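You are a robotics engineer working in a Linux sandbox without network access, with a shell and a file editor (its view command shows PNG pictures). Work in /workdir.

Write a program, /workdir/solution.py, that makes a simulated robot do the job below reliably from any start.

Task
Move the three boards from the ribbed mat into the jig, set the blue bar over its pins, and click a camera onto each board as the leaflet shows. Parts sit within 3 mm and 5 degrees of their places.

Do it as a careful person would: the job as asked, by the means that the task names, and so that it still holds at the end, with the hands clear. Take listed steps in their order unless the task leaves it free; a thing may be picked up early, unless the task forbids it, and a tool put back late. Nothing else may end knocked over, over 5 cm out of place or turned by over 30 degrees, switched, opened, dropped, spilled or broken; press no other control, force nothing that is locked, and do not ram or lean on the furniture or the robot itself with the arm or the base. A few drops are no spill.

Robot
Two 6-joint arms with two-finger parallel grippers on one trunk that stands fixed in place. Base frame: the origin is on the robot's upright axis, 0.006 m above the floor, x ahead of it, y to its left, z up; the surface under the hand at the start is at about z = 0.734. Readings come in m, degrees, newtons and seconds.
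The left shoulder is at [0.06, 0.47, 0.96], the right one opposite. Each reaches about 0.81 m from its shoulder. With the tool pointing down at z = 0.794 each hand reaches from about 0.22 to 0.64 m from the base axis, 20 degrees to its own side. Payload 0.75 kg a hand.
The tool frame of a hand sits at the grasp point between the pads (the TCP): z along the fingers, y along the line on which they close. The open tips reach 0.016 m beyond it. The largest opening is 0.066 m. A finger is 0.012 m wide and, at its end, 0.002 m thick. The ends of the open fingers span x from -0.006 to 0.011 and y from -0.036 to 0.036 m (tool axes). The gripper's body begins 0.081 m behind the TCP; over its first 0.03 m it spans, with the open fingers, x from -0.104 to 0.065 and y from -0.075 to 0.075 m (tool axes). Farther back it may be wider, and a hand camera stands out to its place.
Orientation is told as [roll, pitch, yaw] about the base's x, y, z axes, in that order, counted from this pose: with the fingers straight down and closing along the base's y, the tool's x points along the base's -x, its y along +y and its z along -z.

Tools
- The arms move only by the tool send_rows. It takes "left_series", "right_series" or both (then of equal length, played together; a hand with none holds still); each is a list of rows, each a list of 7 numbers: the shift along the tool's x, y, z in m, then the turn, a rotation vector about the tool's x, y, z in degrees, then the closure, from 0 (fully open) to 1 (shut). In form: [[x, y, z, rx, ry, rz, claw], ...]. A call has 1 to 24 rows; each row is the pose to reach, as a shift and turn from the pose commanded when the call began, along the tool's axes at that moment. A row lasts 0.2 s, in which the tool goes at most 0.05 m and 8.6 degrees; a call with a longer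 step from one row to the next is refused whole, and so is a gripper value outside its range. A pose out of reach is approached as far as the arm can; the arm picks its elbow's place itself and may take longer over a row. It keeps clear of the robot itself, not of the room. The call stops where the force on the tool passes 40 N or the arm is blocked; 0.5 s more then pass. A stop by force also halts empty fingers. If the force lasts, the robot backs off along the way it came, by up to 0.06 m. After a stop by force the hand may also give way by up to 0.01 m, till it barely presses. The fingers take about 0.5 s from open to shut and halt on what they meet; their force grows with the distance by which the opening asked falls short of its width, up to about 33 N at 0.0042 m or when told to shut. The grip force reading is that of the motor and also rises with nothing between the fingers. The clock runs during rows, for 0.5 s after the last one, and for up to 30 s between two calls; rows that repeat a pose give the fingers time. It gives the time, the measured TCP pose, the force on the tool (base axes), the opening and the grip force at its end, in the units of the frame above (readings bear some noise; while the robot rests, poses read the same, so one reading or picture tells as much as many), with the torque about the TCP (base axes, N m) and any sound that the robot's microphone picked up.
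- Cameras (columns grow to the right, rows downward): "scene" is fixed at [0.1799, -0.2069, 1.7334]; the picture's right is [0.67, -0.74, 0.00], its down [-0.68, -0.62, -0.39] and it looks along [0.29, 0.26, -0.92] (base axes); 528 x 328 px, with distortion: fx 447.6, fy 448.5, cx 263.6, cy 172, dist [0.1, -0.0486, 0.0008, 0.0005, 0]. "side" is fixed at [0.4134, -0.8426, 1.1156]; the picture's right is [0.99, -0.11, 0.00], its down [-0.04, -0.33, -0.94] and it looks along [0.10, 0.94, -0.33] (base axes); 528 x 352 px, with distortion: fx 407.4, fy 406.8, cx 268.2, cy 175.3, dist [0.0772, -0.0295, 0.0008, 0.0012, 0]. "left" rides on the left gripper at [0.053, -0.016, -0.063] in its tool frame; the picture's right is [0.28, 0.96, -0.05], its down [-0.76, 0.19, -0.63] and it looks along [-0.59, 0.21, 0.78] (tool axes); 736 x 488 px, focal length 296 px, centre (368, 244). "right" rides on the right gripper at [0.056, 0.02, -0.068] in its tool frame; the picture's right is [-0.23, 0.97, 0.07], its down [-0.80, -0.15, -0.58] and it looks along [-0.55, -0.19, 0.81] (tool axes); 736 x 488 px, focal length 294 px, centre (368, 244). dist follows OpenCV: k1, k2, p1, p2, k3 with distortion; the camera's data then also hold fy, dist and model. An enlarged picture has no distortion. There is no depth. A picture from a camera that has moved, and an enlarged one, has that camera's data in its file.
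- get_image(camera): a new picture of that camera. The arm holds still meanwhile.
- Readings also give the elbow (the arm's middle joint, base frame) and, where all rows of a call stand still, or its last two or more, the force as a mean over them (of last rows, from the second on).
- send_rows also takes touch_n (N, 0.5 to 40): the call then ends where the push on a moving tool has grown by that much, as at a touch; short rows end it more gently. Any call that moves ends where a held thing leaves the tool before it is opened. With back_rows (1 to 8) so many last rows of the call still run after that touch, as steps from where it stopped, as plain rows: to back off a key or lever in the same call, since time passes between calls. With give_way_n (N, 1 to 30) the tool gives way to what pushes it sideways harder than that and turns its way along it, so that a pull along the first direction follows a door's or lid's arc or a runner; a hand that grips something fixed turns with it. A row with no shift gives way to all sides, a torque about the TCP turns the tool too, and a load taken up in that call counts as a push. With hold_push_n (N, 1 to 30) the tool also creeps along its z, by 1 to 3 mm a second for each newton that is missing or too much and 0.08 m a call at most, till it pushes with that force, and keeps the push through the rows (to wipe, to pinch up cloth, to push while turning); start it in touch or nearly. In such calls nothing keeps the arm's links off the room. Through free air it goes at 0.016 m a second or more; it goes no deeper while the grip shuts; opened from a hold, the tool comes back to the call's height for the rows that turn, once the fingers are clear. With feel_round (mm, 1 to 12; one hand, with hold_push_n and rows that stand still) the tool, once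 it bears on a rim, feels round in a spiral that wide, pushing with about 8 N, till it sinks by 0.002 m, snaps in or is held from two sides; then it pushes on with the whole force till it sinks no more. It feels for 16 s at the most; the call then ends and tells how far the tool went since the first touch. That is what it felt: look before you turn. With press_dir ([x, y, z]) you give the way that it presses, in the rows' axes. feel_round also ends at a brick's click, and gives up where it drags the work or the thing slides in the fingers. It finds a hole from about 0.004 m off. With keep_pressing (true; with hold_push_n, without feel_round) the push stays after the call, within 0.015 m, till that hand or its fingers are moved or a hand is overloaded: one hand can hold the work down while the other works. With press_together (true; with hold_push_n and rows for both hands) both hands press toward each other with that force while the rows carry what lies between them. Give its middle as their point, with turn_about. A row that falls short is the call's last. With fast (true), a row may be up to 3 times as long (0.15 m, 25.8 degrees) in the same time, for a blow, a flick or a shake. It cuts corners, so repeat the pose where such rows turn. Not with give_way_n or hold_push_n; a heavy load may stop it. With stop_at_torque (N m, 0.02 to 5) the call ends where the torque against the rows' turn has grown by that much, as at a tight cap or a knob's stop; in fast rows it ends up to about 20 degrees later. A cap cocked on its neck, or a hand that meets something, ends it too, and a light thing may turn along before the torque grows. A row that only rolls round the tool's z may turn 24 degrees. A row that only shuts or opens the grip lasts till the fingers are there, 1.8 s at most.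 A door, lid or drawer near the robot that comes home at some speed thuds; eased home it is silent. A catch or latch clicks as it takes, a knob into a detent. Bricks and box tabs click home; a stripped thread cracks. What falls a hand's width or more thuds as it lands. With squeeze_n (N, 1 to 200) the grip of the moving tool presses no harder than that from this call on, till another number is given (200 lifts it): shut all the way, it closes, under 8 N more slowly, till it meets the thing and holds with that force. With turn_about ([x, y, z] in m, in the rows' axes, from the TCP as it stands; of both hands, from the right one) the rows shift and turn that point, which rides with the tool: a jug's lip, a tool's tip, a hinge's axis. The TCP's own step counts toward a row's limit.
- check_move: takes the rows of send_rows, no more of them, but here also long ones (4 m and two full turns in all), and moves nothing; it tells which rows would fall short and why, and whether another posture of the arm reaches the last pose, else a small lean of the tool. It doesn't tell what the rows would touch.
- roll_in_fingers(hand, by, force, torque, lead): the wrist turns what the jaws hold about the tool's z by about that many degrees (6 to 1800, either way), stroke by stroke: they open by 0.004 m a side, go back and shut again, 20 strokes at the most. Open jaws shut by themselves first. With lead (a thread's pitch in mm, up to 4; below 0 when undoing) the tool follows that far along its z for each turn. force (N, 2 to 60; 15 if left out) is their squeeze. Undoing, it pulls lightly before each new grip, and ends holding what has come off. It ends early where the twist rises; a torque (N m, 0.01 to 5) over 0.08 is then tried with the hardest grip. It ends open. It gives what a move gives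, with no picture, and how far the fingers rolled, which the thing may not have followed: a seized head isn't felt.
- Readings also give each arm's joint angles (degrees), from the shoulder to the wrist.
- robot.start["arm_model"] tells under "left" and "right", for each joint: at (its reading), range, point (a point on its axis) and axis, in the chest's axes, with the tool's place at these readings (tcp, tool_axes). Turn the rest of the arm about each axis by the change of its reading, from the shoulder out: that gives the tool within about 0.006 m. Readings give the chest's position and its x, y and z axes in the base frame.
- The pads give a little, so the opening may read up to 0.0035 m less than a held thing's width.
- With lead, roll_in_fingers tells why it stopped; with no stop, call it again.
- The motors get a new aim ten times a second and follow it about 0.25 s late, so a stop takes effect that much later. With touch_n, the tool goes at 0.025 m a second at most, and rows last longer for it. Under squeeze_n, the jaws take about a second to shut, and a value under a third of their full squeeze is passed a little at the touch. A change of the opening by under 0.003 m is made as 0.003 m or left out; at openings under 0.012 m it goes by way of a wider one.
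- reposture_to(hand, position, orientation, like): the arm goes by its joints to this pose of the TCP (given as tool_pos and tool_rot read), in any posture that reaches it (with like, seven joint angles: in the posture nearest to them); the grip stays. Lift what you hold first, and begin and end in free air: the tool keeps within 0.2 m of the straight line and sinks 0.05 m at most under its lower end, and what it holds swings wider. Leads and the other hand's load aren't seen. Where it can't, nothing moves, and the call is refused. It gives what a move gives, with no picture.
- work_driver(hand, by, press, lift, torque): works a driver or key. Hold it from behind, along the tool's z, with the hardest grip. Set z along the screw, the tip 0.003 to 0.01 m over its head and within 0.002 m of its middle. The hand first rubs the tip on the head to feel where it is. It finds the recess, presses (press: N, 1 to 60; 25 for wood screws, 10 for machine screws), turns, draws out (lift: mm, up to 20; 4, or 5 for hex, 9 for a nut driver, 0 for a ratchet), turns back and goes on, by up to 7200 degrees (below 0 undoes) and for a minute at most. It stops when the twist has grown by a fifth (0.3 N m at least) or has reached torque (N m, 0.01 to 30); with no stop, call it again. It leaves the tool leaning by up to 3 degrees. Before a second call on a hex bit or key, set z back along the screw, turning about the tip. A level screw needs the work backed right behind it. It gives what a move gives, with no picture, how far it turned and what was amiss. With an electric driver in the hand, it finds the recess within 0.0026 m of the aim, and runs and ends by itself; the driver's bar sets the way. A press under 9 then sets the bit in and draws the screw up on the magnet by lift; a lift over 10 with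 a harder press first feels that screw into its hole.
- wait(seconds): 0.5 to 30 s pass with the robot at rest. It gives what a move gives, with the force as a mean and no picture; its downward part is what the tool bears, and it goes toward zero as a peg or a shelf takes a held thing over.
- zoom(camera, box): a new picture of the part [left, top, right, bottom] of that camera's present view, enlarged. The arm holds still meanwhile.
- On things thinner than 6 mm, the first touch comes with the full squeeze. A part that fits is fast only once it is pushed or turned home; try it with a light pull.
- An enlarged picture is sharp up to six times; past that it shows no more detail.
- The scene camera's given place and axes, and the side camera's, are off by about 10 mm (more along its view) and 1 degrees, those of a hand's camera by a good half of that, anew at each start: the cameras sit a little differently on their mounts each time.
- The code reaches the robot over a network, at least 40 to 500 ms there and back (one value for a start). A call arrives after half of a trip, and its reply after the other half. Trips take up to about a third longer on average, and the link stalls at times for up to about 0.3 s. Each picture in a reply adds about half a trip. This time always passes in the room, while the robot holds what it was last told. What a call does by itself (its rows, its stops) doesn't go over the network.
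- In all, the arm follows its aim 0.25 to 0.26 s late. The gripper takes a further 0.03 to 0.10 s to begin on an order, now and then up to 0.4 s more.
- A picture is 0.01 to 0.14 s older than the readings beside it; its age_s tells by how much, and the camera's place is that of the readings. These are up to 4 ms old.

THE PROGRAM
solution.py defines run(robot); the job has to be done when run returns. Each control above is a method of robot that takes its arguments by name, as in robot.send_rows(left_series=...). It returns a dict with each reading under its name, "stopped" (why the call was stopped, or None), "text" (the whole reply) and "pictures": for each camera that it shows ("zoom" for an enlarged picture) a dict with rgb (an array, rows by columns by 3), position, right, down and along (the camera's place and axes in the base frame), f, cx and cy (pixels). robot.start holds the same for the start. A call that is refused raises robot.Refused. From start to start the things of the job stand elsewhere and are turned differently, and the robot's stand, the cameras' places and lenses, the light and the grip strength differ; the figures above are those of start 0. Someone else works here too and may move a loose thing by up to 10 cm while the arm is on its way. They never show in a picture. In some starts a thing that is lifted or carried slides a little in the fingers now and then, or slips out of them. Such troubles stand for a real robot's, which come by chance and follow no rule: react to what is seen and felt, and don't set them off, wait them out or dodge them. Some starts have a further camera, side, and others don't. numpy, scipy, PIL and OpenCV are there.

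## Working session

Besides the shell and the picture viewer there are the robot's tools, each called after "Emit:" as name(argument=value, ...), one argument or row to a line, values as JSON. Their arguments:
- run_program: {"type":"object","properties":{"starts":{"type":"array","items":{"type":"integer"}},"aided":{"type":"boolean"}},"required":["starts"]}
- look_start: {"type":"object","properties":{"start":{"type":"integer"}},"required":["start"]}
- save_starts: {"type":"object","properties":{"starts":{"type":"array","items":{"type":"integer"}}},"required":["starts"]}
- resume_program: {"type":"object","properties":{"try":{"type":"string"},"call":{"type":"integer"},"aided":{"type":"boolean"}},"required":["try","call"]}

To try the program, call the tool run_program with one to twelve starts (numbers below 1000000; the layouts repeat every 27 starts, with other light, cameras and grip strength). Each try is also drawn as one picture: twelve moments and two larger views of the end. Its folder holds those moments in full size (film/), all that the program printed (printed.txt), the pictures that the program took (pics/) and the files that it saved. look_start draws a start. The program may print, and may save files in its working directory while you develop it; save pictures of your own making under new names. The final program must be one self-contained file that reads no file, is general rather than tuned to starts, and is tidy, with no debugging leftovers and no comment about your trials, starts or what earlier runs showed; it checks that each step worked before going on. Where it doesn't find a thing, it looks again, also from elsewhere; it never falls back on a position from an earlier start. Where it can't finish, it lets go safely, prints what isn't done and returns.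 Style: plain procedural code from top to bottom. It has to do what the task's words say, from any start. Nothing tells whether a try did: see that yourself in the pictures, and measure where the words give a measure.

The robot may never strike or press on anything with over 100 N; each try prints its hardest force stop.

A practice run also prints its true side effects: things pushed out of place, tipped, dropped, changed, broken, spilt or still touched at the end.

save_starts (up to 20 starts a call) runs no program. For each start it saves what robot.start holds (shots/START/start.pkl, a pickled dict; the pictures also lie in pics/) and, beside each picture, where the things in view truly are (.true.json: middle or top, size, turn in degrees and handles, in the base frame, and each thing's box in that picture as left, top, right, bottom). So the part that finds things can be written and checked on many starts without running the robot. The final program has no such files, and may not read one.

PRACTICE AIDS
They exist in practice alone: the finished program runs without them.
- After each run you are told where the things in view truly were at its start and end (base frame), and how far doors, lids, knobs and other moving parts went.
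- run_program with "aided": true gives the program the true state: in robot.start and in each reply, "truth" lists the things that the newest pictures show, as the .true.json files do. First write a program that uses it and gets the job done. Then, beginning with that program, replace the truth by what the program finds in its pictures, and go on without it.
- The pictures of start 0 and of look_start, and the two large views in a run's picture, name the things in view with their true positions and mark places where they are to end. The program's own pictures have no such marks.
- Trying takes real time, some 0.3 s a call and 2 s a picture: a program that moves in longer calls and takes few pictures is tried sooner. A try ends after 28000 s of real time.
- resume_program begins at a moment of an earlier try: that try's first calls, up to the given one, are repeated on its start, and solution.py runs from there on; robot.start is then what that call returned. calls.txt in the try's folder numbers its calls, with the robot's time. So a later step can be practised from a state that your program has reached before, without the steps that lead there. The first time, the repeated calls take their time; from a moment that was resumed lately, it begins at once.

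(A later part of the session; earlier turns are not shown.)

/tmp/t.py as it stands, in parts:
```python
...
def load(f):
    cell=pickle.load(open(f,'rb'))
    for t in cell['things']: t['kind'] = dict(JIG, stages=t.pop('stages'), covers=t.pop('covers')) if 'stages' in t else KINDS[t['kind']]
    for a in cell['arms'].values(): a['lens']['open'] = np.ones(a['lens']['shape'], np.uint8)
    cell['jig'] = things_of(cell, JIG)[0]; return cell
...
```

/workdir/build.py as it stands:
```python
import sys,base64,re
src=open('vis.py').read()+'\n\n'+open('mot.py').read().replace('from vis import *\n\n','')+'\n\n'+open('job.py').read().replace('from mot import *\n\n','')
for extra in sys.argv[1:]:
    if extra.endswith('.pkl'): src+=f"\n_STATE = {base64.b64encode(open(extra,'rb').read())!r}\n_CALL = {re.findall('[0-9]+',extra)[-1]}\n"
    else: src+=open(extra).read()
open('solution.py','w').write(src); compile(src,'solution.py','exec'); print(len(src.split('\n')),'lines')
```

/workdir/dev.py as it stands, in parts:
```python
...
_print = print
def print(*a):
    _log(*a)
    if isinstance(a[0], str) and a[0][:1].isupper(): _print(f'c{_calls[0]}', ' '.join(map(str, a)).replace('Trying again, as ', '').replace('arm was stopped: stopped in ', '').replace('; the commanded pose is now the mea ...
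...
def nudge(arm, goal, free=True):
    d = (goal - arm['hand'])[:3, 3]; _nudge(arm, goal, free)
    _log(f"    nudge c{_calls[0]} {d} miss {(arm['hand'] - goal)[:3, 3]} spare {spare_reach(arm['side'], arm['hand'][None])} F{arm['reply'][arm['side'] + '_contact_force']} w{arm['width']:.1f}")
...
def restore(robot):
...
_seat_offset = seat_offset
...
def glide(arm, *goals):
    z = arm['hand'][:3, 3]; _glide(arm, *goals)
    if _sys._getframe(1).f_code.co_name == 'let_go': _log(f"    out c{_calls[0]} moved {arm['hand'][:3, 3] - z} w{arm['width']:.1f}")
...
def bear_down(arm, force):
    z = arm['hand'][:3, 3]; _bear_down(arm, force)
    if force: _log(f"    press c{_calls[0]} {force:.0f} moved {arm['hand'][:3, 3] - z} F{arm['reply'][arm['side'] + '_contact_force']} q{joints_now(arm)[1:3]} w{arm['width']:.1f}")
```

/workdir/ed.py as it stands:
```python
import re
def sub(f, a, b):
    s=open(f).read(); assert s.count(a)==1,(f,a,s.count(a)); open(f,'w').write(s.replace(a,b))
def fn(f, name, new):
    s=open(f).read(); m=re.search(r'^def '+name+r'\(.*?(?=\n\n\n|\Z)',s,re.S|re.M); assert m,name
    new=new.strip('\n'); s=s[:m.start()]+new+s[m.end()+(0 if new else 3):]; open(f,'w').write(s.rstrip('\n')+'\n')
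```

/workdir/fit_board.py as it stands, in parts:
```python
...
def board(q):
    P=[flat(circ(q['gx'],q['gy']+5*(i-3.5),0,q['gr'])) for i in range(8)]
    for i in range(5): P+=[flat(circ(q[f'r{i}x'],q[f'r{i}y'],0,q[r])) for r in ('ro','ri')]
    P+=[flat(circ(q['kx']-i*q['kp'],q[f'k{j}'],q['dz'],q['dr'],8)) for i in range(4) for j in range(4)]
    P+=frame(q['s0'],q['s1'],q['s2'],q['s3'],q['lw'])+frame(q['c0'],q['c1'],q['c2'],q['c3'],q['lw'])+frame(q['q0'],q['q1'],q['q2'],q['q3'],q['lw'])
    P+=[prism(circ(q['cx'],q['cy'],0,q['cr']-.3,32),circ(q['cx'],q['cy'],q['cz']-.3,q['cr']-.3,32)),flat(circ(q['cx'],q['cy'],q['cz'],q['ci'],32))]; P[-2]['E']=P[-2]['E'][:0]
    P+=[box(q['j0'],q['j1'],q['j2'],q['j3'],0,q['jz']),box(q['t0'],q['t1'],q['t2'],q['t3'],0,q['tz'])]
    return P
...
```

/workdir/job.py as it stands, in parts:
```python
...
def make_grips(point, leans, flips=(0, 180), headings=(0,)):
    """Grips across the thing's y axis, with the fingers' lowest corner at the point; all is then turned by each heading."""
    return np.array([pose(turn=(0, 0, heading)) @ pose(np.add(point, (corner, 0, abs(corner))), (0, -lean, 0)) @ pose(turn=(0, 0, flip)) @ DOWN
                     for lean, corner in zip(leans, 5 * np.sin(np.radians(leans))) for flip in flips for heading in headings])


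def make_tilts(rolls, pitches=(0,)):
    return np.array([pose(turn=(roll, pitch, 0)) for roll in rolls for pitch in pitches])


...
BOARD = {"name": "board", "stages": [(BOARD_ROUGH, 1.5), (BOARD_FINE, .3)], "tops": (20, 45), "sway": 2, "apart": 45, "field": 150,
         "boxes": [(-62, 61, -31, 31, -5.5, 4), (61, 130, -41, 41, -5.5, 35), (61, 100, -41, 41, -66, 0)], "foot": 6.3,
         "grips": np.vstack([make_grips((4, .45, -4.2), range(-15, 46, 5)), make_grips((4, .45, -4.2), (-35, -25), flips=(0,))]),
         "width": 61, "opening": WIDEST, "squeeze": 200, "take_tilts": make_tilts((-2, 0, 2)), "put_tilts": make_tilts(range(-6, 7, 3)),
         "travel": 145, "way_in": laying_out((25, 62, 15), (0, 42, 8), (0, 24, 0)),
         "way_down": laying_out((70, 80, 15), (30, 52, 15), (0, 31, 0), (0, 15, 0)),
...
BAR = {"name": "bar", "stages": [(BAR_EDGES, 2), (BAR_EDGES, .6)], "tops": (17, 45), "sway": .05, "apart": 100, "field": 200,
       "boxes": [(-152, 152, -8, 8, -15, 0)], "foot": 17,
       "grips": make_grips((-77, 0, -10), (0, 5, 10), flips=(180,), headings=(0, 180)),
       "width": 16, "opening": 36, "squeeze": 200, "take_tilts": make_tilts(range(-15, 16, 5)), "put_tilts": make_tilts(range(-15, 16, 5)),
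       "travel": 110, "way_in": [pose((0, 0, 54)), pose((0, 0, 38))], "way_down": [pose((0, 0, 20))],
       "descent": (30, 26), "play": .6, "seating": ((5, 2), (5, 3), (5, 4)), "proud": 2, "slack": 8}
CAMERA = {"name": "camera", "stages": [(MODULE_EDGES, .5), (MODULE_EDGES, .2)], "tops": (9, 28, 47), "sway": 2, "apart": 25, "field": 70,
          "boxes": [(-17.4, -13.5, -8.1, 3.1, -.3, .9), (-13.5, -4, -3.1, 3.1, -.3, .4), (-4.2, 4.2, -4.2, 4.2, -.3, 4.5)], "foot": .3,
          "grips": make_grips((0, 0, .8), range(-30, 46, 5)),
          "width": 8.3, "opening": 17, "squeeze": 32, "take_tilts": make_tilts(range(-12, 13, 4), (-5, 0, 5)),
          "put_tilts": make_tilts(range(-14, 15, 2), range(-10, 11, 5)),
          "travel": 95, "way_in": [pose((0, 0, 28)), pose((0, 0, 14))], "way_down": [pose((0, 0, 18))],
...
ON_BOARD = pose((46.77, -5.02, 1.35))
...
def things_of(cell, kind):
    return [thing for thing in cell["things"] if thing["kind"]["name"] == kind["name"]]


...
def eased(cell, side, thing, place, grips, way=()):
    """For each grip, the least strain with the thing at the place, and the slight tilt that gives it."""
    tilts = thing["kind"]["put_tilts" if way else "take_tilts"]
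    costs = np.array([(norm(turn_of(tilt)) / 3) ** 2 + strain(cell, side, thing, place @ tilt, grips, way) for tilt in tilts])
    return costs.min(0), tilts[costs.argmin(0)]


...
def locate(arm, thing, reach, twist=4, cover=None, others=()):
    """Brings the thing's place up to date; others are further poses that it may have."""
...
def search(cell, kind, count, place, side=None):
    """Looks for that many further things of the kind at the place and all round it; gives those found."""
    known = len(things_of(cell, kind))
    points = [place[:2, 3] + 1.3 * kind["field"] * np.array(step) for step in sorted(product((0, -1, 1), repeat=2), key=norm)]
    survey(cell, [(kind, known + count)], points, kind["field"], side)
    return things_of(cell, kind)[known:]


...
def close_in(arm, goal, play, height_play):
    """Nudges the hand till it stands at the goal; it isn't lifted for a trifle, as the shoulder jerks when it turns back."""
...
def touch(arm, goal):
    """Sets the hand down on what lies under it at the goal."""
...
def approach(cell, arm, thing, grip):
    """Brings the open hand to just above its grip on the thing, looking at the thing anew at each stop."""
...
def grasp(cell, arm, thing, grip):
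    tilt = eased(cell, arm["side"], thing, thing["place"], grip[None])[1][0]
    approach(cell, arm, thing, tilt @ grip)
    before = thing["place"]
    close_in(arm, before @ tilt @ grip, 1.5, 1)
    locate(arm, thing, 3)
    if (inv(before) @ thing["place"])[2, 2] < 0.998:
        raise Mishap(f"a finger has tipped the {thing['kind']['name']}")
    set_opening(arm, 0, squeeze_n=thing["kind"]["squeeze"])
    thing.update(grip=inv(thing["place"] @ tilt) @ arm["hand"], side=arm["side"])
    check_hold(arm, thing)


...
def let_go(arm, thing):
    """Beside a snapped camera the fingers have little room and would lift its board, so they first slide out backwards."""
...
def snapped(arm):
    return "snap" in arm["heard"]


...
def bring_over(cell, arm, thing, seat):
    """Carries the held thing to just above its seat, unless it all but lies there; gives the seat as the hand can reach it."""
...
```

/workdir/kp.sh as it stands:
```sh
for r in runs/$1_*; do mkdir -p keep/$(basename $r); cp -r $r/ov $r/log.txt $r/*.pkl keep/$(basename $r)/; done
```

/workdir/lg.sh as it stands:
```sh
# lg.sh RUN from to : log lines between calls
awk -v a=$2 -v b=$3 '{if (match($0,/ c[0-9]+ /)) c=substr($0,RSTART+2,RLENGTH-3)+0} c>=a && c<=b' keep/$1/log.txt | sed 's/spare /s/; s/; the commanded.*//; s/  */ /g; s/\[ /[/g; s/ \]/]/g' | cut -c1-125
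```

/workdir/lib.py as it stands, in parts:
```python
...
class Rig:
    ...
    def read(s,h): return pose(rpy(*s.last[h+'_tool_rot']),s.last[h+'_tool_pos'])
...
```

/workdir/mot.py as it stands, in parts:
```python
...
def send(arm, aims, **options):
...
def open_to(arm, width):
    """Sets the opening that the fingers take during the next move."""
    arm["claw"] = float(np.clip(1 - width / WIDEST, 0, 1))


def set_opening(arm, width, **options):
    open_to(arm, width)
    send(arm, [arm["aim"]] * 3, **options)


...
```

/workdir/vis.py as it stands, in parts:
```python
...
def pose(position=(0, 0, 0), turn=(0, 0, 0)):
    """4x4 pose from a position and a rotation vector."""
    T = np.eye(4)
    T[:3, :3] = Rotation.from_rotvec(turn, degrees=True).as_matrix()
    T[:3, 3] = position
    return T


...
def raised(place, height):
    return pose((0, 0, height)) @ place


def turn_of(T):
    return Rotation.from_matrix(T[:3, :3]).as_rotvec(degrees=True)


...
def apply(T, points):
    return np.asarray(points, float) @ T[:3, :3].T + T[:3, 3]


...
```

View /workdir/v/a.png

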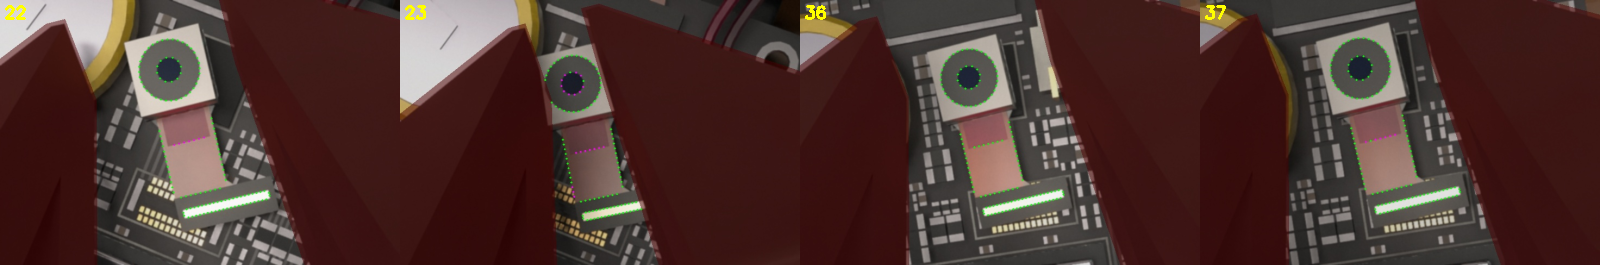

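```bash
cd /workdir && python - <<'EOF'
from ed import *
sub('job.py','''    set_opening(arm, 0, squeeze_n=thing["kind"]["squeeze"])
''','''    for squeeze in thing["kind"]["squeezes"]:
        set_opening(arm, 0, squeeze_n=squeeze)
''')
s=open('job.py').read().replace('"squeeze": 200','"squeezes": (200,)').replace('"squeeze": 32','"squeezes": (6, 32)'); open('job.py','w').write(s)
EOF
cat > x.py <<'EOF'

def rel(cell, arm, thing, seat, roll):
    base = cell['jig']['place'] @ seat @ pose((0, 0, 1.5))
    thing['place'] = base; locate(arm, thing, 5, 40, others=[base @ pose(turn=(roll, 0, 0))]); locate(arm, cell['jig'], 3, 2, thing)
    e = inv(cell['jig']['place'] @ seat) @ thing['place']; return f"{e[:3, 3]}{turn_of(e)[::2]}".replace('  ', ' ')
def fetch(cell, g):
    arm = cell['arms']['right']; arm['heard'] = ''
    thing = min((t for t in things_of(cell, CAMERA) if 'seat' not in t), key=lambda t: eased(cell, 'right', t, t['place'], g[None])[0][0])
    grasp(cell, arm, thing, g); return thing
def _run(robot):
    cell = restore(robot); jig = cell['jig']
    jig['kind']['covers'][-1] = (jig['kind']['covers'][-1][0], BAR['boxes'][0])
    seats = [b['seat'] @ ON_BOARD for b in sorted(things_of(cell, BOARD), key=lambda board: -board["seat"][1, 3])]
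    thing = [t for t in cell['things'] if 'grip' in t][0]; arm = cell['arms'][thing['side']]
    seat = seats[1]; g = make_grips((0, 0, .8), [42], (180,))[0]; bring_over(cell, arm, thing, seat)
    for n, (roll, soft) in enumerate(((11, 0), (11, 1), (-11, 0), (-11, 1)) * 4):
        way = seat @ pose((0, 0, 0), (roll, 0, 0))
        glide(arm, raised(arm['hand'], 10), raised(jig['place'] @ way @ thing['grip'], 20)); _seat_offset(arm, thing, jig, seat, 10)
        close_in(arm, raised(jig['place'] @ way @ thing['grip'], 8), 1, 2); _seat_offset(arm, thing, jig, seat, 3)
        close_in(arm, raised(jig['place'] @ way @ thing['grip'], 4.3), .7, .7)
        a = rel(cell, arm, thing, seat, roll); h = arm['hand']
        if soft: set_opening(arm, 0, squeeze_n=2)
        set_opening(arm, 15); thing.pop('grip'); h = (arm['hand'] - h)[:3, 3]; b = rel(cell, arm, thing, seat, 0)
        glide(arm, raised(arm['hand'], 30)); set_opening(arm, 30); locate(arm, jig, 8)
        _print(soft, a, f'{norm(h):.1f}', b[b.index(']') + 1:], '->', rel(cell, arm, thing, seat, 0))
        CAMERA['opening'] = 13; CAMERA['take_tilts'] = make_tilts([roll if n >= 6 else 0])
        grasp(cell, arm, thing, raised(g, .6))
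EOF
python build.py dev.py keep/035_start12/state299.pkl x.py
```

```text
1305 lines
```

Emit:
resume_program(
  try="035_start12",
  call=299,
)

```text
start 12: the program ran to its end; ended at 948 s after 260 calls; force stops 0; side effects: cam module d is still touched; picture: runs/044_start12/film.png
truly, at the start (base frame, m): terminal board middle [0.528, 0.283, 0.763], turned 75.0 degrees; terminal board middle [0.546, 0.175, 0.763], turned 81.0 degrees; terminal board middle [0.539, 0.096, 0.763], turned 82.0 degrees; hold-down bar middle [0.348, 0.104, 0.752], turned 75.0 degrees; scanner camera module middle [0.522, -0.377, 0.761], turned -121.0 degrees; scanner camera module middle [0.496, -0.42, 0.761], turned -110.0 degrees; scanner camera module middle [0.57, -0.408, 0.761], turned -134.0 degrees; scanner camera module middle [0.543, -0.446, 0.761], turned -118.0 degrees; third receipt printer middle [0.444, 0.11, 0.768], turned to -12.9 degrees (shut 0.0, open 40.0); second receipt printer middle [0.452, 0.191, 0.768], turned to -12.9 degrees (shut 0.0, open 40.0); module rest middle [0.534, -0.412, 0.751], turned -124.0 degrees; first receipt printer middle [0.435, 0.309, 0.768], turned to -12.9 degrees (shut 0.0, open 40.0); ribbed foam mat middle [0.568, 0.179, 0.751], turned -84.0 degrees; camera leaflet middle [0.765, -0.224, 0.877], turned -98.0 degrees; carton of sim holders middle [0.728, -0.54, 0.881], turned -109.0 degrees
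truly, at the end (base frame, m): terminal board middle [0.519, -0.062, 0.767], turned -98.0 degrees; terminal board middle [0.506, -0.153, 0.767], turned -98.0 degrees; terminal board middle [0.494, -0.244, 0.767], turned -98.0 degrees; hold-down bar middle [0.458, -0.147, 0.777], turned 82.0 degrees; scanner camera module middle [0.522, -0.377, 0.761], turned -121.0 degrees; scanner camera module middle [0.496, -0.42, 0.761], turned -110.0 degrees; scanner camera module middle [0.57, -0.408, 0.761], turned -134.0 degrees; scanner camera module middle [0.544, -0.166, 0.773], turned -102.0 degrees; second receipt printer middle [0.599, -0.168, 0.78], turned to -0.0 degrees (shut 0.0, open 40.0); first receipt printer middle [0.612, -0.076, 0.78], turned to -0.0 degrees (shut 0.0, open 40.0); third receipt printer middle [0.588, -0.257, 0.78], turned to -0.0 degrees (shut 0.0, open 40.0); camera leaflet middle [0.765, -0.224, 0.877], turned -98.0 degrees; module rest middle [0.534, -0.412, 0.751], turned -124.0 degrees; ribbed foam mat middle [0.569, 0.178, 0.751], turned -84.0 degrees; carton of card readers middle [0.824, 0.135, 0.826], turned -102.0 degrees; carton of shield cans middle [0.824, 0.139, 0.771], turned -97.0 degrees
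truly, parts that move: third receipt printer turns from 0 (shut) to 40 (open) degrees: -12.9 at the start, -12.9 to -0 on the way, -0 at the end; second receipt printer turns from 0 (shut) to 40 (open) degrees: -12.9 at the start, -12.9 to -0 on the way, -0 at the end; first receipt printer turns from 0 (shut) to 40 (open) degrees: -12.9 at the start, -12.9 to -0 on the way, -0 at the end
0 [-0.7 0.5 3.2][11.4 -0.2] 0.4 [-0.1 8.1] -> [-0.5 0.3 1.3][0. 8.1]
1 [-0.8 0.  3.5][10.7 0.2] 2.6 [0.2 1.2] -> [ 0.2 -0.4 1.5][-0.  1.1]
0 [-0.7 -0.4 4.3][-11.1  0.2] 1.6 [-0.2 4.2] -> [0.8 0.2 1.5][-0.3 4.2]
1 [-0.1 -0.8 2.4][-10.7  0.6] 1.0 [ 0.2 -3.3] -> [-0.1 -0.  1.3][ 0. -3.3]
0 [-0.4 -0.  3.9][11.4 0.6] 0.4 [-0.4 -1.9] -> [ 0.1 -0.3 1.3][-0.1 -1.9]
1 [-0.3 0.5 3.8][11.4 0.3] 0.4 [-0.2 3. ] -> [-0.5 -0.  1.3][-0.1 3. ]
0 [-0.3 -0.6 3.4][-10.4 -0.2] 1.5 [0. 0.1] -> [-0.3 0.4 1.4][-0.1 0.1]
~~^^^^^^^^^^^^^^^^^^^^^^^^^^^^^^^^^
  File "solution.py", line 877, in grasp
    check_hold(arm, thing)
    ~~~~~~~~~~^^^^^^^^^^^^
  File "solution.py", line 887, in check_hold
    raise Mishap(f"the {thing['kind']['name']} is not in the fingers")
<run_path>.Mishap: the camera is not in the fingers

real 331 cpu 31
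```

```bash
cd /workdir && python - <<'EOF'
s=open('x.py').read(); a=s.index("    for n, (roll, soft)")
s=s[:a]+'''    way = seat @ pose((0, 0, 0), (0, 0, 10))
    glide(arm, raised(arm['hand'], 10), raised(jig['place'] @ way @ thing['grip'], 20)); _seat_offset(arm, thing, jig, seat, 10)
    close_in(arm, raised(jig['place'] @ way @ thing['grip'], 4.3), .7, .7)
    set_opening(arm, 15); thing.pop('grip'); glide(arm, raised(arm['hand'], 30)); set_opening(arm, 30); locate(arm, jig, 8)
    _print(rel(cell, arm, thing, seat, 0))
    grip = make_grips((0, 0, 4.4), [40], flips=(180,), headings=[35])[0]
    approach(cell, arm, thing, grip)
    for n, (opening, force) in enumerate(product((0, 3.5), (0, 0, 1.5, 1.5, 3, 3))):
        place = thing['place']; turn = 10 if n % 2 else -10
        set_opening(arm, opening); touch(arm, place @ grip)
        if force: bear_down(arm, force)
        h = inv(place) @ (arm['hand'] - place @ grip); F = arm['reply']['right_contact_force'][2]
        c = pose((-5, 0, 0)); send(arm, [arm['aim'] @ c @ pose(turn=(0, 0, -k * turn / np.cos(np.radians(40)))) @ inv(c) for k in (.25, .5, .75, 1, 1, 1)])
        glide(arm, raised(arm['hand'], 10)); open_to(arm, 25); glide(arm, raised(place @ grip, 12)); locate(arm, jig, 5)
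        _print(opening, force, turn, h[:3, 3], F, '->', rel(cell, arm, thing, seat, 0), snapped(arm))
        if snapped(arm): break
'''
open('x.py','w').write(s)
EOF
python build.py dev.py keep/035_start12/state299.pkl x.py
```

```text
1309 lines
```

Emit:
resume_program(
  try="035_start12",
  call=299,
)

```text
start 12: the program ran to its end; ended at 677 s after 44 calls; force stops 0; side effects: none; picture: runs/045_start12/film.png
truly, at the start (base frame, m): terminal board middle [0.528, 0.283, 0.763], turned 75.0 degrees; terminal board middle [0.546, 0.175, 0.763], turned 81.0 degrees; terminal board middle [0.539, 0.096, 0.763], turned 82.0 degrees; hold-down bar middle [0.348, 0.104, 0.752], turned 75.0 degrees; scanner camera module middle [0.522, -0.377, 0.761], turned -121.0 degrees; scanner camera module middle [0.496, -0.42, 0.761], turned -110.0 degrees; scanner camera module middle [0.57, -0.408, 0.761], turned -134.0 degrees; scanner camera module middle [0.543, -0.446, 0.761], turned -118.0 degrees; third receipt printer middle [0.444, 0.11, 0.768], turned to -12.9 degrees (shut 0.0, open 40.0); second receipt printer middle [0.452, 0.191, 0.768], turned to -12.9 degrees (shut 0.0, open 40.0); module rest middle [0.534, -0.412, 0.751], turned -124.0 degrees; first receipt printer middle [0.435, 0.309, 0.768], turned to -12.9 degrees (shut 0.0, open 40.0); ribbed foam mat middle [0.568, 0.179, 0.751], turned -84.0 degrees; camera leaflet middle [0.765, -0.224, 0.877], turned -98.0 degrees; carton of sim holders middle [0.728, -0.54, 0.881], turned -109.0 degrees
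truly, at the end (base frame, m): terminal board middle [0.519, -0.062, 0.767], turned -98.0 degrees; terminal board middle [0.507, -0.153, 0.767], turned -98.0 degrees; terminal board middle [0.494, -0.244, 0.767], turned -98.0 degrees; hold-down bar middle [0.458, -0.147, 0.777], turned 82.0 degrees; scanner camera module middle [0.522, -0.377, 0.761], turned -121.0 degrees; scanner camera module middle [0.496, -0.42, 0.761], turned -110.0 degrees; scanner camera module middle [0.57, -0.408, 0.761], turned -134.0 degrees; scanner camera module middle [0.545, -0.165, 0.773], turned -84.0 degrees; second receipt printer middle [0.6, -0.168, 0.78], turned to -0.0 degrees (shut 0.0, open 40.0); third receipt printer middle [0.588, -0.257, 0.78], turned to -0.0 degrees (shut 0.0, open 40.0); first receipt printer middle [0.612, -0.076, 0.78], turned to -0.0 degrees (shut 0.0, open 40.0); camera leaflet middle [0.765, -0.224, 0.877], turned -98.0 degrees; module rest middle [0.534, -0.412, 0.751], turned -124.0 degrees; ribbed foam mat middle [0.569, 0.178, 0.751], turned -84.0 degrees; carton of coin cells middle [0.728, -0.532, 0.771], turned -99.0 degrees; carton of aerial films middle [0.728, -0.536, 0.826], turned -104.0 degrees
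truly, parts that move: third receipt printer turns from 0 (shut) to 40 (open) degrees: -12.9 at the start, -12.9 to -0 on the way, -0 at the end; second receipt printer turns from 0 (shut) to 40 (open) degrees: -12.9 at the start, -12.9 to -0 on the way, -0 at the end; first receipt printer turns from 0 (shut) to 40 (open) degrees: -12.9 at the start, -12.9 to -0 on the way, -0 at the end
[-0.3 1.  1.5][-0. 11.4]
                                                                                            ~~~~~~^^^^^^^^^^^^^
  File "solution.py", line 766, in locate
    raise Mishap(f"the {thing['kind']['name']} was not seen where it was expected")
<run_path>.Mishap: the jig was not seen where it was expected

real 62 cpu 7
```

```bash
cd /workdir && sed -i "s/open_to(arm, 25); glide(arm, raised(place @ grip, 12)); locate(arm, jig, 5)/open_to(arm, 66); glide(arm, raised(place @ grip, 22)); locate(arm, jig, 16); place = place/; s/set_opening(arm, opening); touch/set_opening(arm, opening); glide(arm, raised(place @ grip, 10)); touch/" x.py && python build.py dev.py keep/035_start12/state299.pkl x.py; tail -12 runs/045_start12/log.txt | head -3; grep "jig" runs/045_start12/log.txt | tail -5 | head -2
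```

```text
1309 lines
  #16 c343 jig <module> r5 q0.29 d[-2.6 -3.8 -0.4] [ 0.2 -0.7  2.3]
Traceback (most recent call last):
  File "solution.py", line 1240, in run
  #9 c322 jig <module> r8 q0.65 d[-0.8  0.  -0.1] [0.  0.3 0. ]
```

Emit:
resume_program(
  try="035_start12",
  call=299,
)

```text
start 12: the program ran to its end; ended at 776 s after 82 calls; force stops 0; side effects: cam module d is still touched; picture: runs/046_start12/film.png
truly, at the start (base frame, m): terminal board middle [0.528, 0.283, 0.763], turned 75.0 degrees; terminal board middle [0.546, 0.175, 0.763], turned 81.0 degrees; terminal board middle [0.539, 0.096, 0.763], turned 82.0 degrees; hold-down bar middle [0.348, 0.104, 0.752], turned 75.0 degrees; scanner camera module middle [0.522, -0.377, 0.761], turned -121.0 degrees; scanner camera module middle [0.496, -0.42, 0.761], turned -110.0 degrees; scanner camera module middle [0.57, -0.408, 0.761], turned -134.0 degrees; scanner camera module middle [0.543, -0.446, 0.761], turned -118.0 degrees; third receipt printer middle [0.444, 0.11, 0.768], turned to -12.9 degrees (shut 0.0, open 40.0); second receipt printer middle [0.452, 0.191, 0.768], turned to -12.9 degrees (shut 0.0, open 40.0); module rest middle [0.534, -0.412, 0.751], turned -124.0 degrees; first receipt printer middle [0.435, 0.309, 0.768], turned to -12.9 degrees (shut 0.0, open 40.0); ribbed foam mat middle [0.568, 0.179, 0.751], turned -84.0 degrees; camera leaflet middle [0.765, -0.224, 0.877], turned -98.0 degrees; carton of sim holders middle [0.728, -0.54, 0.881], turned -109.0 degrees
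truly, at the end (base frame, m): terminal board middle [0.519, -0.062, 0.767], turned -98.0 degrees; terminal board middle [0.507, -0.153, 0.767], turned -98.0 degrees; terminal board middle [0.494, -0.244, 0.767], turned -98.0 degrees; hold-down bar middle [0.459, -0.146, 0.777], turned 82.0 degrees; scanner camera module middle [0.522, -0.377, 0.761], turned -121.0 degrees; scanner camera module middle [0.496, -0.42, 0.761], turned -110.0 degrees; scanner camera module middle [0.57, -0.408, 0.761], turned -134.0 degrees; scanner camera module middle [0.547, -0.165, 0.772], turned -69.0 degrees; second receipt printer middle [0.6, -0.157, 0.78], turned to 0.0 degrees (shut 0.0, open 40.0); third receipt printer middle [0.588, -0.257, 0.78], turned to -0.0 degrees (shut 0.0, open 40.0); first receipt printer middle [0.612, -0.076, 0.78], turned to -0.0 degrees (shut 0.0, open 40.0); camera leaflet middle [0.765, -0.224, 0.877], turned -98.0 degrees; module rest middle [0.534, -0.412, 0.751], turned -124.0 degrees; ribbed foam mat middle [0.569, 0.178, 0.751], turned -84.0 degrees; carton of coin cells middle [0.728, -0.532, 0.771], turned -99.0 degrees; carton of aerial films middle [0.728, -0.536, 0.826], turned -104.0 degrees
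truly, parts that move: third receipt printer turns from 0 (shut) to 40 (open) degrees: -12.9 at the start, -12.9 to -0 on the way, -0 at the end; second receipt printer turns from 0 (shut) to 40 (open) degrees: -12.9 at the start, -12.9 to -0 on the way, 0 at the end; first receipt printer turns from 0 (shut) to 40 (open) degrees: -12.9 at the start, -12.9 to -0 on the way, -0 at the end
[-0.7 0.4 1.5][-0.1 5.7]
0 0 -10 [ 0.4 -0.2  0.2] 2.9 -> [0.4 0.3 1.4][-0.1 10.2] False
0 0 10 [ 0.6 -0.2 -0.6] 1.1 -> [0.2 2.3 1.4][ 0.1 25.1] False
 @ grip, 10)); touch(arm, place @ grip)
                                                                     ~~~~~^^^^^^^^^^^^^^^^^^^
  File "solution.py", line 849, in touch
    raise Mishap("the fingers did not land where they should")
<run_path>.Mishap: the fingers did not land where they should

real 121 cpu 10
```

```bash
cd /workdir && sh kp.sh 046; sh lg.sh 046_start12 330 400 | grep "nudge\|camera" | cut -c1-100
```

```text
 #13 c330 camera approach r8 q1.00 d[1.4 -0.2 0.3] [0.1 0.2 -0.]
 #14 c332 camera approach r4 q0.96 d[1.1 -0.1 0.1] [0.1 0. 0.]
 nudge c333 [1.2 0.1 -6.8] miss [0.5 0.3 1.4] s[-10.1] F[0.2, 0.3, 1.5] w17.1
 #15 c334 camera approach r2 q0.96 d[0.4 -0.1 0.] [-0. -0. -0.]
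 nudge c338 [-1.7 0.6 -5.3] miss [1.3 -0.3 0.] s[-9.9] F[0.1, 0.1, 1.2] w0.0
 nudge c339 [-1.3 0.3 -0.] miss [-0.7 -0.5 -1.3] s[-8.8] F[-1.3, -0.1, 2.0] w0.0
 nudge c340 [0.7 0.5 -5.2] miss [0.4 -0.2 1.7] s[-10.8] F[-1.2, -0.6, 2.9] w0.0
 #17 c345 camera rel r5 q0.99 d[0.7 0.1 -0.1] [0. -0.2 10.]
 nudge c349 [-0.4 -0.1 -5.6] miss [0.2 2.1 2.8] s[-6.2] F[-0.5, -0.3, 1.1] w0.0
 nudge c350 [-0.2 -2.1 -2.8] miss [-0.1 -0.9 -0.6] s[-6.5] F[-1.9, -0.3, 0.5] w0.0
 nudge c351 [0.1 0.9 -5.9] miss [0.4 -0.7 -1.5] s[-8.4] F[-2.3, 0.3, 1.1] w0.0
 nudge c352 [-0.4 0.7 8.] miss [-1.3 0.4 -1.4] s[-5.8] F[1.0, 0.8, -2.0] w0.0
 nudge c353 [1.3 -0.4 0.] miss [0.5 -0.1 0.8] s[-7.3] F[-0.6, 0.3, 1.5] w0.0
 nudge c354 [-0.5 0.1 -5.9] miss [0.5 -0.2 0.8] s[-8.4] F[-0.8, -0.8, 1.1] w0.0
 #20 c359 camera rel r5 q0.91 d[0.2 2.3 -0.1] [0.1 -0.3 25.1]
 nudge c363 [-1.3 0.5 -6.1] miss [-0.1 0.5 0.8] s[17.8] F[-0.7, -0.5, 1.2] w0.0
 nudge c364 [0.1 -0.5 -7.3] miss [0. 1.5 5.1] s[17.7] F[-3.6, -1.5, 6.9] w0.0
 nudge c366 [-0. -1.5 1.4] miss [0.3 1.1 0.3] s[18.] F[1.1, 0.2, -3.5] w0.0
 nudge c367 [-0.3 -1.1 -0.3] miss [0.4 1. 0.4] s[17.8] F[0.0, -1.0, 1.7] w0.0
 nudge c368 [-0.4 -1. -6.9] miss [1. 1.2 5.3] s[16.8] F[-2.6, -0.6, 4.6] w0.0
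 nudge c370 [-1. -1.2 1.2] miss [-0.4 0.6 -0.8] s[17.8] F[0.4, 1.6, -2.7] w0.0
 nudge c371 [0.4 -0.6 -5.7] miss [2.7 0.1 5.] s[16.1] F[-1.6, -0.2, 2.9] w0.0
 nudge c373 [-2.7 -0.1 1.5] miss [0.2 0.5 0.3] s[18.2] F[2.3, 1.3, -2.5] w0.0
 nudge c374 [-0.2 -0.5 -6.8] miss [2. 0.3 4.5] s[16.8] F[-2.0, -1.4, 4.4] w0.0
 nudge c376 [-2. -0.3 2.] miss [1.6 2.2 2.6] s[18.4] F[2.9, 1.9, -2.1] w0.0
 nudge c377 [-1.6 -2.2 -2.6] miss [1.1 0.5 1.3] s[18.3] F[-0.9, -0.3, 1.3] w0.0
 nudge c378 [-1.1 -0.5 -1.3] miss [1.1 0.5 1.3] s[18.3] F[-1.6, -0.8, 1.5] w0.0
 nudge c379 [-1.1 -0.5 -1.3] miss [1.4 0.7 1.6] s[18.3] F[-0.2, -0.1, 0.8] w0.0
 nudge c380 [-1.4 -0.7 -1.6] miss [-0.5 -0.7 -0.2] s[18.8] F[-1.6, -0.4, 0.8] w0.0
 nudge c381 [0.5 0.7 -6.3] miss [1.1 0.8 4.2] s[18.3] F[-4.4, -1.0, 7.2] w0.0
```

```bash
cd /workdir && cat > grips.py <<'EOF'
import pickle,re,sys,glob
from job import *
np.set_printoptions(suppress=True,precision=1)
for run in sys.argv[1:]:
    st=sorted(glob.glob(f'keep/{run}/state*.pkl')) or ['keep/035_start12/state299.pkl']
    arms=pickle.load(open(st[-1],'rb'))['arms']; out=[]
    for l in open(f'keep/{run}/log.txt'):
        if 'camera check_hold' in l or 'camera rel' in l:
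            i=re.search(r'#(\d+)',l)[1]; r=pickle.load(open(f'keep/{run}/ov/{i}.pkl','rb'))
            g=min((inv(r[6])@r[0]['pose']@inv(a['mount']) for a in arms.values()),key=lambda g:norm(g[:3,3]))
            c=min(apply(g,[(5,0,0),(-5,0,0)]),key=lambda p:p[2]); s=f'{c[0]:.1f},{c[2]:.1f}'
            if c[2]<6 and (not out or norm(c-last)>.35): out.append(f'#{i}:{s}'); last=c
        if 'snap' in l and '!!' in l: out.append('SNAP')
    print(run,*out)
EOF
python grips.py 043_start12 039_start0 039_start1 039_start5 039_start7 039_start15; grep -A1 "heard: snap" keep/03[59]*/log.txt | grep press | sed 's/keep.//; s/.log.txt- *press//; s/moved.*F/F/' | cut -c1-50
```

```text
043_start12 #1:-2.2,1.0 #11:-2.1,0.4 #17:-2.2,-0.5 #21:-3.0,1.8 #31:-1.4,-0.7 #52:-1.1,1.6 #62:-1.1,-0.1 #83:0.2,0.4
039_start0 #126:0.2,0.6 SNAP #144:3.0,0.3 #150:-2.0,0.3 #151:-2.0,2.3 #157:-2.0,2.7 SNAP #168:-4.1,2.0 #175:-1.3,0.7 SNAP
039_start1 #111:-3.4,0.6 #117:-2.3,-0.4 #140:-0.2,1.3 SNAP #154:-0.7,0.1 #155:-0.8,1.8 #164:0.2,-1.0 #172:1.1,1.3 #173:1.1,1.9 SNAP #194:-2.2,0.9 SNAP
039_start5 #99:-3.1,0.1 #105:-1.5,0.8 SNAP #124:3.0,0.3 #130:-0.7,-0.7 SNAP #150:-2.1,0.9 #163:-2.0,0.5 SNAP
039_start7 #139:-1.0,0.0 #142:-1.0,0.6 SNAP #157:-4.6,-0.0 SNAP #175:4.4,0.6 #176:4.0,1.6 #180:4.3,1.9 SNAP
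039_start15 #102:2.5,-0.2 #108:-2.0,0.5 #115:-2.0,0.1 SNAP #126:-0.0,0.4
035_start12 c315 9 F[1.2, 0.0, 10.4] q[70.7 39.2] 
035_start12 c351 9 F[1.8, 0.6, 11.5] q[61.1 54.5] 
035_start12 c387 9 F[2.1, 0.9, 9.7] q[50.6 75.2] w
035_start13 c337 9 F[5.9, -4.0, 11.5] q[73.4 35.8]
035_start13 c482 9 F[7.9, 5.9, 7.9] q[72.3 37.8] w
035_start15 c306 9 F[4.6, -3.9, 12.6] q[72.2 37.4]
035_start6 c377 9 F[5.2, 3.6, 9.0] q[73.2 33.2] w7
035_start6 c417 9 F[0.3, 0.3, 12.3] q[67.2 43.8] w
035_start6 c475 9 F[4.4, 1.3, 10.6] q[56.8 70.4] w
039_start0 c369 8 F[3.8, 2.7, 8.8] q[79.8 28.4] w7
039_start0 c438 8 F[8.8, 5.5, 6.4] q[70.9 41.7] w7
039_start0 c509 8 F[1.2, 1.9, 11.3] q[68.3 44.5] w
039_start1 c409 8 F[-0.2, 1.1, 10.4] q[78.6 29.3] 
039_start1 c522 8 F[1.2, 0.9, 9.5] q[71.9 42.3] w7
039_start1 c571 8 F[6.1, 3.9, 6.0] q[67.2 43.6] w7
039_start15 c300 8 F[2.9, -1.1, 9.0] q[71.3 39.6] 
039_start5 c311 2 F[-0.3, -1.5, 5.7] q[65.3 50.7] 
039_start5 c394 13 F[0.7, -0.3, 15.1] q[77.1 33.7]
039_start5 c460 13 F[7.5, 6.8, 11.4] q[73.2 34.8] 
039_start7 c409 8 F[1.7, 2.3, 7.3] q[72.6 40.5] w7
039_start7 c452 13 F[1.8, 2.0, 12.8] q[66.4 44.9] 
039_start7 c493 8 F[2.3, 0.7, 11.7] q[65.2 45.8] w
```

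```bash
cd /workdir && python - <<'EOF'
s=open('x.py').read(); a=s.index("    seat = seats[1]; g =")
s=s[:a]+'''    g = make_grips((-.5, 0, 1.8), [42], (180,))[0]; CAMERA['take_tilts'] = make_tilts([0])
    for seat, roll in zip(seats, (12, 12, -12)):
        if 'grip' not in thing: thing = fetch(cell, g)
        bring_over(cell, arm, thing, seat); _print('grip', apply(thing['grip'], (-5, 0, 0)))
        way = seat @ pose((0, 0, 1.4), (roll, 0, 0))
        glide(arm, raised(arm['hand'], 10), raised(jig['place'] @ way @ thing['grip'], 20)); _seat_offset(arm, thing, jig, seat, 10)
        close_in(arm, raised(jig['place'] @ way @ thing['grip'], 7), .7, 2); _seat_offset(arm, thing, jig, seat, 3)
        nudge(arm, raised(jig['place'] @ way @ thing['grip'], -1.5), free=False); bear_down(arm, 2)
        for force, squeeze in ((8, 32), (14, 32), (20, 32), (20, 20), (20, 12), (20, 7)):
            if squeeze < 32: set_opening(arm, 0, squeeze_n=squeeze)
            else: bear_down(arm, force)
            _print(roll, force, squeeze, rel(cell, arm, thing, seat, roll), f"w{arm['width']:.1f} z{(inv(jig['place'] @ seat) @ arm['hand'])[2, 3]:.1f} F{arm['reply']['right_contact_force'][2]}", snapped(arm))
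            if snapped(arm): break
        let_go(arm, thing); thing['seat'] = seat; set_opening(arm, 30); locate(arm, jig, 12)
        _print(' ->', rel(cell, arm, thing, seat, 0))
_close_in = close_in
def close_in(arm, goal, play, hp): _close_in(arm, goal, play, .5 if hp == 1 else hp)
'''
open('x.py','w').write(s)
EOF
python build.py dev.py keep/035_start12/state299.pkl x.py
```

```text
1309 lines
```

Emit:
resume_program(
  try="035_start12",
  call=299,
)

```text
start 12: the program ran to its end; ended at 861 s after 179 calls; force stops 0; side effects: none; picture: runs/047_start12/film.png
truly, at the start (base frame, m): terminal board middle [0.528, 0.283, 0.763], turned 75.0 degrees; terminal board middle [0.546, 0.175, 0.763], turned 81.0 degrees; terminal board middle [0.539, 0.096, 0.763], turned 82.0 degrees; hold-down bar middle [0.348, 0.104, 0.752], turned 75.0 degrees; scanner camera module middle [0.522, -0.377, 0.761], turned -121.0 degrees; scanner camera module middle [0.496, -0.42, 0.761], turned -110.0 degrees; scanner camera module middle [0.57, -0.408, 0.761], turned -134.0 degrees; scanner camera module middle [0.543, -0.446, 0.761], turned -118.0 degrees; third receipt printer middle [0.444, 0.11, 0.768], turned to -12.9 degrees (shut 0.0, open 40.0); second receipt printer middle [0.452, 0.191, 0.768], turned to -12.9 degrees (shut 0.0, open 40.0); module rest middle [0.534, -0.412, 0.751], turned -124.0 degrees; first receipt printer middle [0.435, 0.309, 0.768], turned to -12.9 degrees (shut 0.0, open 40.0); ribbed foam mat middle [0.568, 0.179, 0.751], turned -84.0 degrees; camera leaflet middle [0.765, -0.224, 0.877], turned -98.0 degrees; carton of sim holders middle [0.728, -0.54, 0.881], turned -109.0 degrees
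truly, at the end (base frame, m): terminal board middle [0.519, -0.062, 0.767], turned -98.0 degrees; terminal board middle [0.507, -0.153, 0.767], turned -98.0 degrees; terminal board middle [0.495, -0.244, 0.767], turned -98.0 degrees; hold-down bar middle [0.458, -0.147, 0.777], turned 82.0 degrees; scanner camera module middle [0.533, -0.256, 0.773], turned -84.0 degrees; scanner camera module middle [0.546, -0.166, 0.773], turned -78.0 degrees; scanner camera module middle [0.57, -0.408, 0.761], turned -134.0 degrees; scanner camera module middle [0.557, -0.075, 0.773], turned -104.0 degrees; third receipt printer middle [0.588, -0.257, 0.78], turned to -0.0 degrees (shut 0.0, open 40.0); second receipt printer middle [0.6, -0.168, 0.78], turned to -0.0 degrees (shut 0.0, open 40.0); module rest middle [0.534, -0.412, 0.751], turned -124.0 degrees; first receipt printer middle [0.612, -0.077, 0.78], turned to -0.0 degrees (shut 0.0, open 40.0); camera leaflet middle [0.765, -0.224, 0.877], turned -98.0 degrees; carton of coin cells middle [0.728, -0.532, 0.771], turned -99.0 degrees; carton of aerial films middle [0.728, -0.536, 0.826], turned -104.0 degrees; carton of sim holders middle [0.728, -0.54, 0.881], turned -109.0 degrees
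truly, parts that move: third receipt printer turns from 0 (shut) to 40 (open) degrees: -12.9 at the start, -12.9 to -0 on the way, -0 at the end; second receipt printer turns from 0 (shut) to 40 (open) degrees: -12.9 at the start, -12.9 to -0 on the way, -0 at the end; first receipt printer turns from 0 (shut) to 40 (open) degrees: -12.9 at the start, -12.9 to -0 on the way, -0 at the end
grip [-2.2  0.1  0.9]
12 8 32 [-0.4 0.  1.7][10.4 -0.1] w7.3 z4.8 F7.9 False
12 14 32 [-0.7 -0.1 1.4][9.7 0.3] w7.3 z4.4 F13.0 False
12 20 32 [-1.2 -0.7 1.3][9.3 0.4] w7.3 z3.9 F17.8 False
12 20 20 [-1.3 -0.9 1.2][9.2 0.2] w7.3 z3.3 F16.5 False
12 20 12 [-1.3 -1.4 1.3][ 3.2 -1.5] w7.7 z2.9 F17.0 False
12 20 7 [-1.3 -1.4 1.3][ 3.2 -1.6] w7.7 z2.9 F17.0 False
 -> [ 0.1 -1.3 1.8][ 0.1 -6.4]
grip [-1.9  0.1  0.5]
12 8 32 [-0.  0.7 1. ][10.9 0.7] w7.7 z4.4 F9.2 False
12 14 32 [-0.2 0.6 1. ][10.2 1.1] w7.7 z4.1 F15.9 False
12 20 32 [-0.3 0.6 0.9][9.9 1.2] w7.7 z4.0 F21.3 False
12 20 20 [-0.3 0.5 1. ][9.9 1.3] w7.3 z4.0 F21.2 False
12 20 12 [-0.3 0.5 1. ][9.9 1.3] w7.3 z4.0 F22.6 False
12 20 7 [-0.4 0.5 0.9][9.9 1.2] w7.3 z4.0 F22.1 False
 -> [-0.4 1.4 1.7][ 0.1 20.2]
grip [-0.6  0.   1.2]
-12 8 32 [ 0.1 -0.8 1.4][-11.3 -0.3] w7.3 z5.7 F11.8 False
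-12 14 32 [ 0.1 -1.  0.9][-9.5 -0.9] w7.3 z5.0 F18.6 False
-12 20 32 [ 0.1 -1.  0.9][-9.3 -0.9] w7.3 z4.4 F24.4 False
-12 20 20 [ 0.1 -0.9 1. ][-9.3 -0.9] w7.3 z4.2 F27.1 False
-12 20 12 [ 0.1 -0.9 0.9][-9.2 -0.8] w7.7 z4.2 F25.9 False
-12 20 7 [ 0.2 -0.9 0.9][-9.4 -0.7] w7.7 z4.2 F25.7 False
 -> [-0.2 1.7 1.5][ 0.3 13.3]
real 246 cpu 33
```

```bash
cd /workdir && python - <<'EOF'
s=open('x.py').read(); a=s.index("    g = make_grips((-.5")
s=s[:a]+'''    g = make_grips((-.5, 0, 1.4), [42], (180,))[0]; CAMERA['take_tilts'] = make_tilts([0])
    for seat, roll, z, w in zip(seats, (11, -11, 11), (2.4, 2.2, 2.4), (11.5, 11.5, 9.6)):
        if 'grip' not in thing: thing = fetch(cell, g)
        bring_over(cell, arm, thing, seat)
        way = seat @ pose((-.5, .3 + roll / 20, 0), (roll, 0, 0))
        glide(arm, raised(arm['hand'], 10), raised(jig['place'] @ way @ thing['grip'], 20)); _seat_offset(arm, thing, jig, seat, 10)
        close_in(arm, raised(jig['place'] @ way @ thing['grip'], 7), .7, 2); _seat_offset(arm, thing, jig, seat, 3)
        close_in(arm, raised(jig['place'] @ way @ thing['grip'], z), .7, .5)
        _print('grip', apply(thing['grip'], (-5, 0, 0)), rel(cell, arm, thing, seat, roll))
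        for k in range(7):
            set_opening(arm, 0, squeeze_n=2); a = rel(cell, arm, thing, seat, roll); w0 = arm['width']; h = arm['hand']
            set_opening(arm, w)
            _print(a[a.index(']') - 3:], f"{w0:.1f} ->", rel(cell, arm, thing, seat, 0), f"{arm['width']:.1f} {norm((arm['hand'] - h)[:3, 3]):.1f}")
        thing.pop('grip'); thing['seat'] = seat; glide(arm, raised(arm['hand'], 30)); set_opening(arm, 30); locate(arm, jig, 12)
        _print(' up', rel(cell, arm, thing, seat, 0))
'''
open('x.py','w').write(s)
EOF
python build.py dev.py keep/035_start12/state299.pkl x.py
```

```text
1307 lines
```

Emit:
resume_program(
  try="035_start12",
  call=299,
)

```text
start 12: the program ran to its end; ended at 654 s after 36 calls; force stops 0; side effects: cam module d is still touched; picture: runs/048_start12/film.png
truly, at the start (base frame, m): terminal board middle [0.528, 0.283, 0.763], turned 75.0 degrees; terminal board middle [0.546, 0.175, 0.763], turned 81.0 degrees; terminal board middle [0.539, 0.096, 0.763], turned 82.0 degrees; hold-down bar middle [0.348, 0.104, 0.752], turned 75.0 degrees; scanner camera module middle [0.522, -0.377, 0.761], turned -121.0 degrees; scanner camera module middle [0.496, -0.42, 0.761], turned -110.0 degrees; scanner camera module middle [0.57, -0.408, 0.761], turned -134.0 degrees; scanner camera module middle [0.543, -0.446, 0.761], turned -118.0 degrees; third receipt printer middle [0.444, 0.11, 0.768], turned to -12.9 degrees (shut 0.0, open 40.0); second receipt printer middle [0.452, 0.191, 0.768], turned to -12.9 degrees (shut 0.0, open 40.0); module rest middle [0.534, -0.412, 0.751], turned -124.0 degrees; first receipt printer middle [0.435, 0.309, 0.768], turned to -12.9 degrees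 (shut 0.0, open 40.0); ribbed foam mat middle [0.568, 0.179, 0.751], turned -84.0 degrees; camera leaflet middle [0.765, -0.224, 0.877], turned -98.0 degrees; carton of sim holders middle [0.728, -0.54, 0.881], turned -109.0 degrees
truly, at the end (base frame, m): terminal board middle [0.519, -0.061, 0.767], turned -98.0 degrees; terminal board middle [0.506, -0.153, 0.767], turned -98.0 degrees; terminal board middle [0.494, -0.244, 0.767], turned -98.0 degrees; hold-down bar middle [0.458, -0.147, 0.777], turned 82.0 degrees; scanner camera module middle [0.522, -0.377, 0.761], turned -121.0 degrees; scanner camera module middle [0.496, -0.42, 0.761], turned -110.0 degrees; scanner camera module middle [0.57, -0.408, 0.761], turned -134.0 degrees; first receipt printer middle [0.612, -0.076, 0.78], turned to -0.0 degrees (shut 0.0, open 40.0); second receipt printer middle [0.599, -0.168, 0.78], turned to -0.0 degrees (shut 0.0, open 40.0); third receipt printer middle [0.588, -0.257, 0.78], turned to -0.0 degrees (shut 0.0, open 40.0); camera leaflet middle [0.765, -0.224, 0.877], turned -98.0 degrees; ribbed foam mat middle [0.569, 0.178, 0.751], turned -84.0 degrees; module rest middle [0.534, -0.412, 0.751], turned -124.0 degrees; carton of card readers middle [0.824, 0.135, 0.826], turned -102.0 degrees; carton of shield cans middle [0.824, 0.139, 0.771], turned -97.0 degrees
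truly, parts that move: third receipt printer turns from 0 (shut) to 40 (open) degrees: -12.9 at the start, -12.9 to -0 on the way, -0 at the end; second receipt printer turns from 0 (shut) to 40 (open) degrees: -12.9 at the start, -12.9 to -0 on the way, -0 at the end; first receipt printer turns from 0 (shut) to 40 (open) degrees: -12.9 at the start, -12.9 to -0 on the way, -0 at the end
grip [-2.2  0.   2.4] [-0.7 0.2 3.1][11.5 -0.1]
3. ][11.  0.1] 8.0 -> [-0.5 -0.2 1.3][0.1 3.1] 11.9 0.8
, 3, 2, thing)
                           ~~~~~~^^^^^^^^^^^^^^^^^^^^^^^^^^^^^^^^^^^^^^^^^^^^^^^^^^^^^^^^^^^^
  File "solution.py", line 766, in locate
    raise Mishap(f"the {thing['kind']['name']} was not seen where it was expected")
<run_path>.Mishap: the camera was not seen where it was expected

real 58 cpu 7
```

```bash
cd /workdir && python - <<'EOF'
from ed import *
sub('x.py','''            set_opening(arm, 0, squeeze_n=2); a = rel''','''            for _ in range(3 if k else 0):
                high = apply(inv(thing['place']) @ arm['hand'], (-5, 0, 0))[2] - 1.2
                if high < .5: break
                nudge(arm, raised(arm['hand'], -high), free=False)
            if k: _print(f'{high:.1f}', end=' ')
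            set_opening(arm, 0, squeeze_n=2)
            if arm['width'] < 6: _print('miss'); set_opening(arm, w); rel(cell, arm, thing, seat, 0); continue
            a = rel''')
EOF
python build.py dev.py keep/035_start12/state299.pkl x.py
```

```text
1314 lines
```

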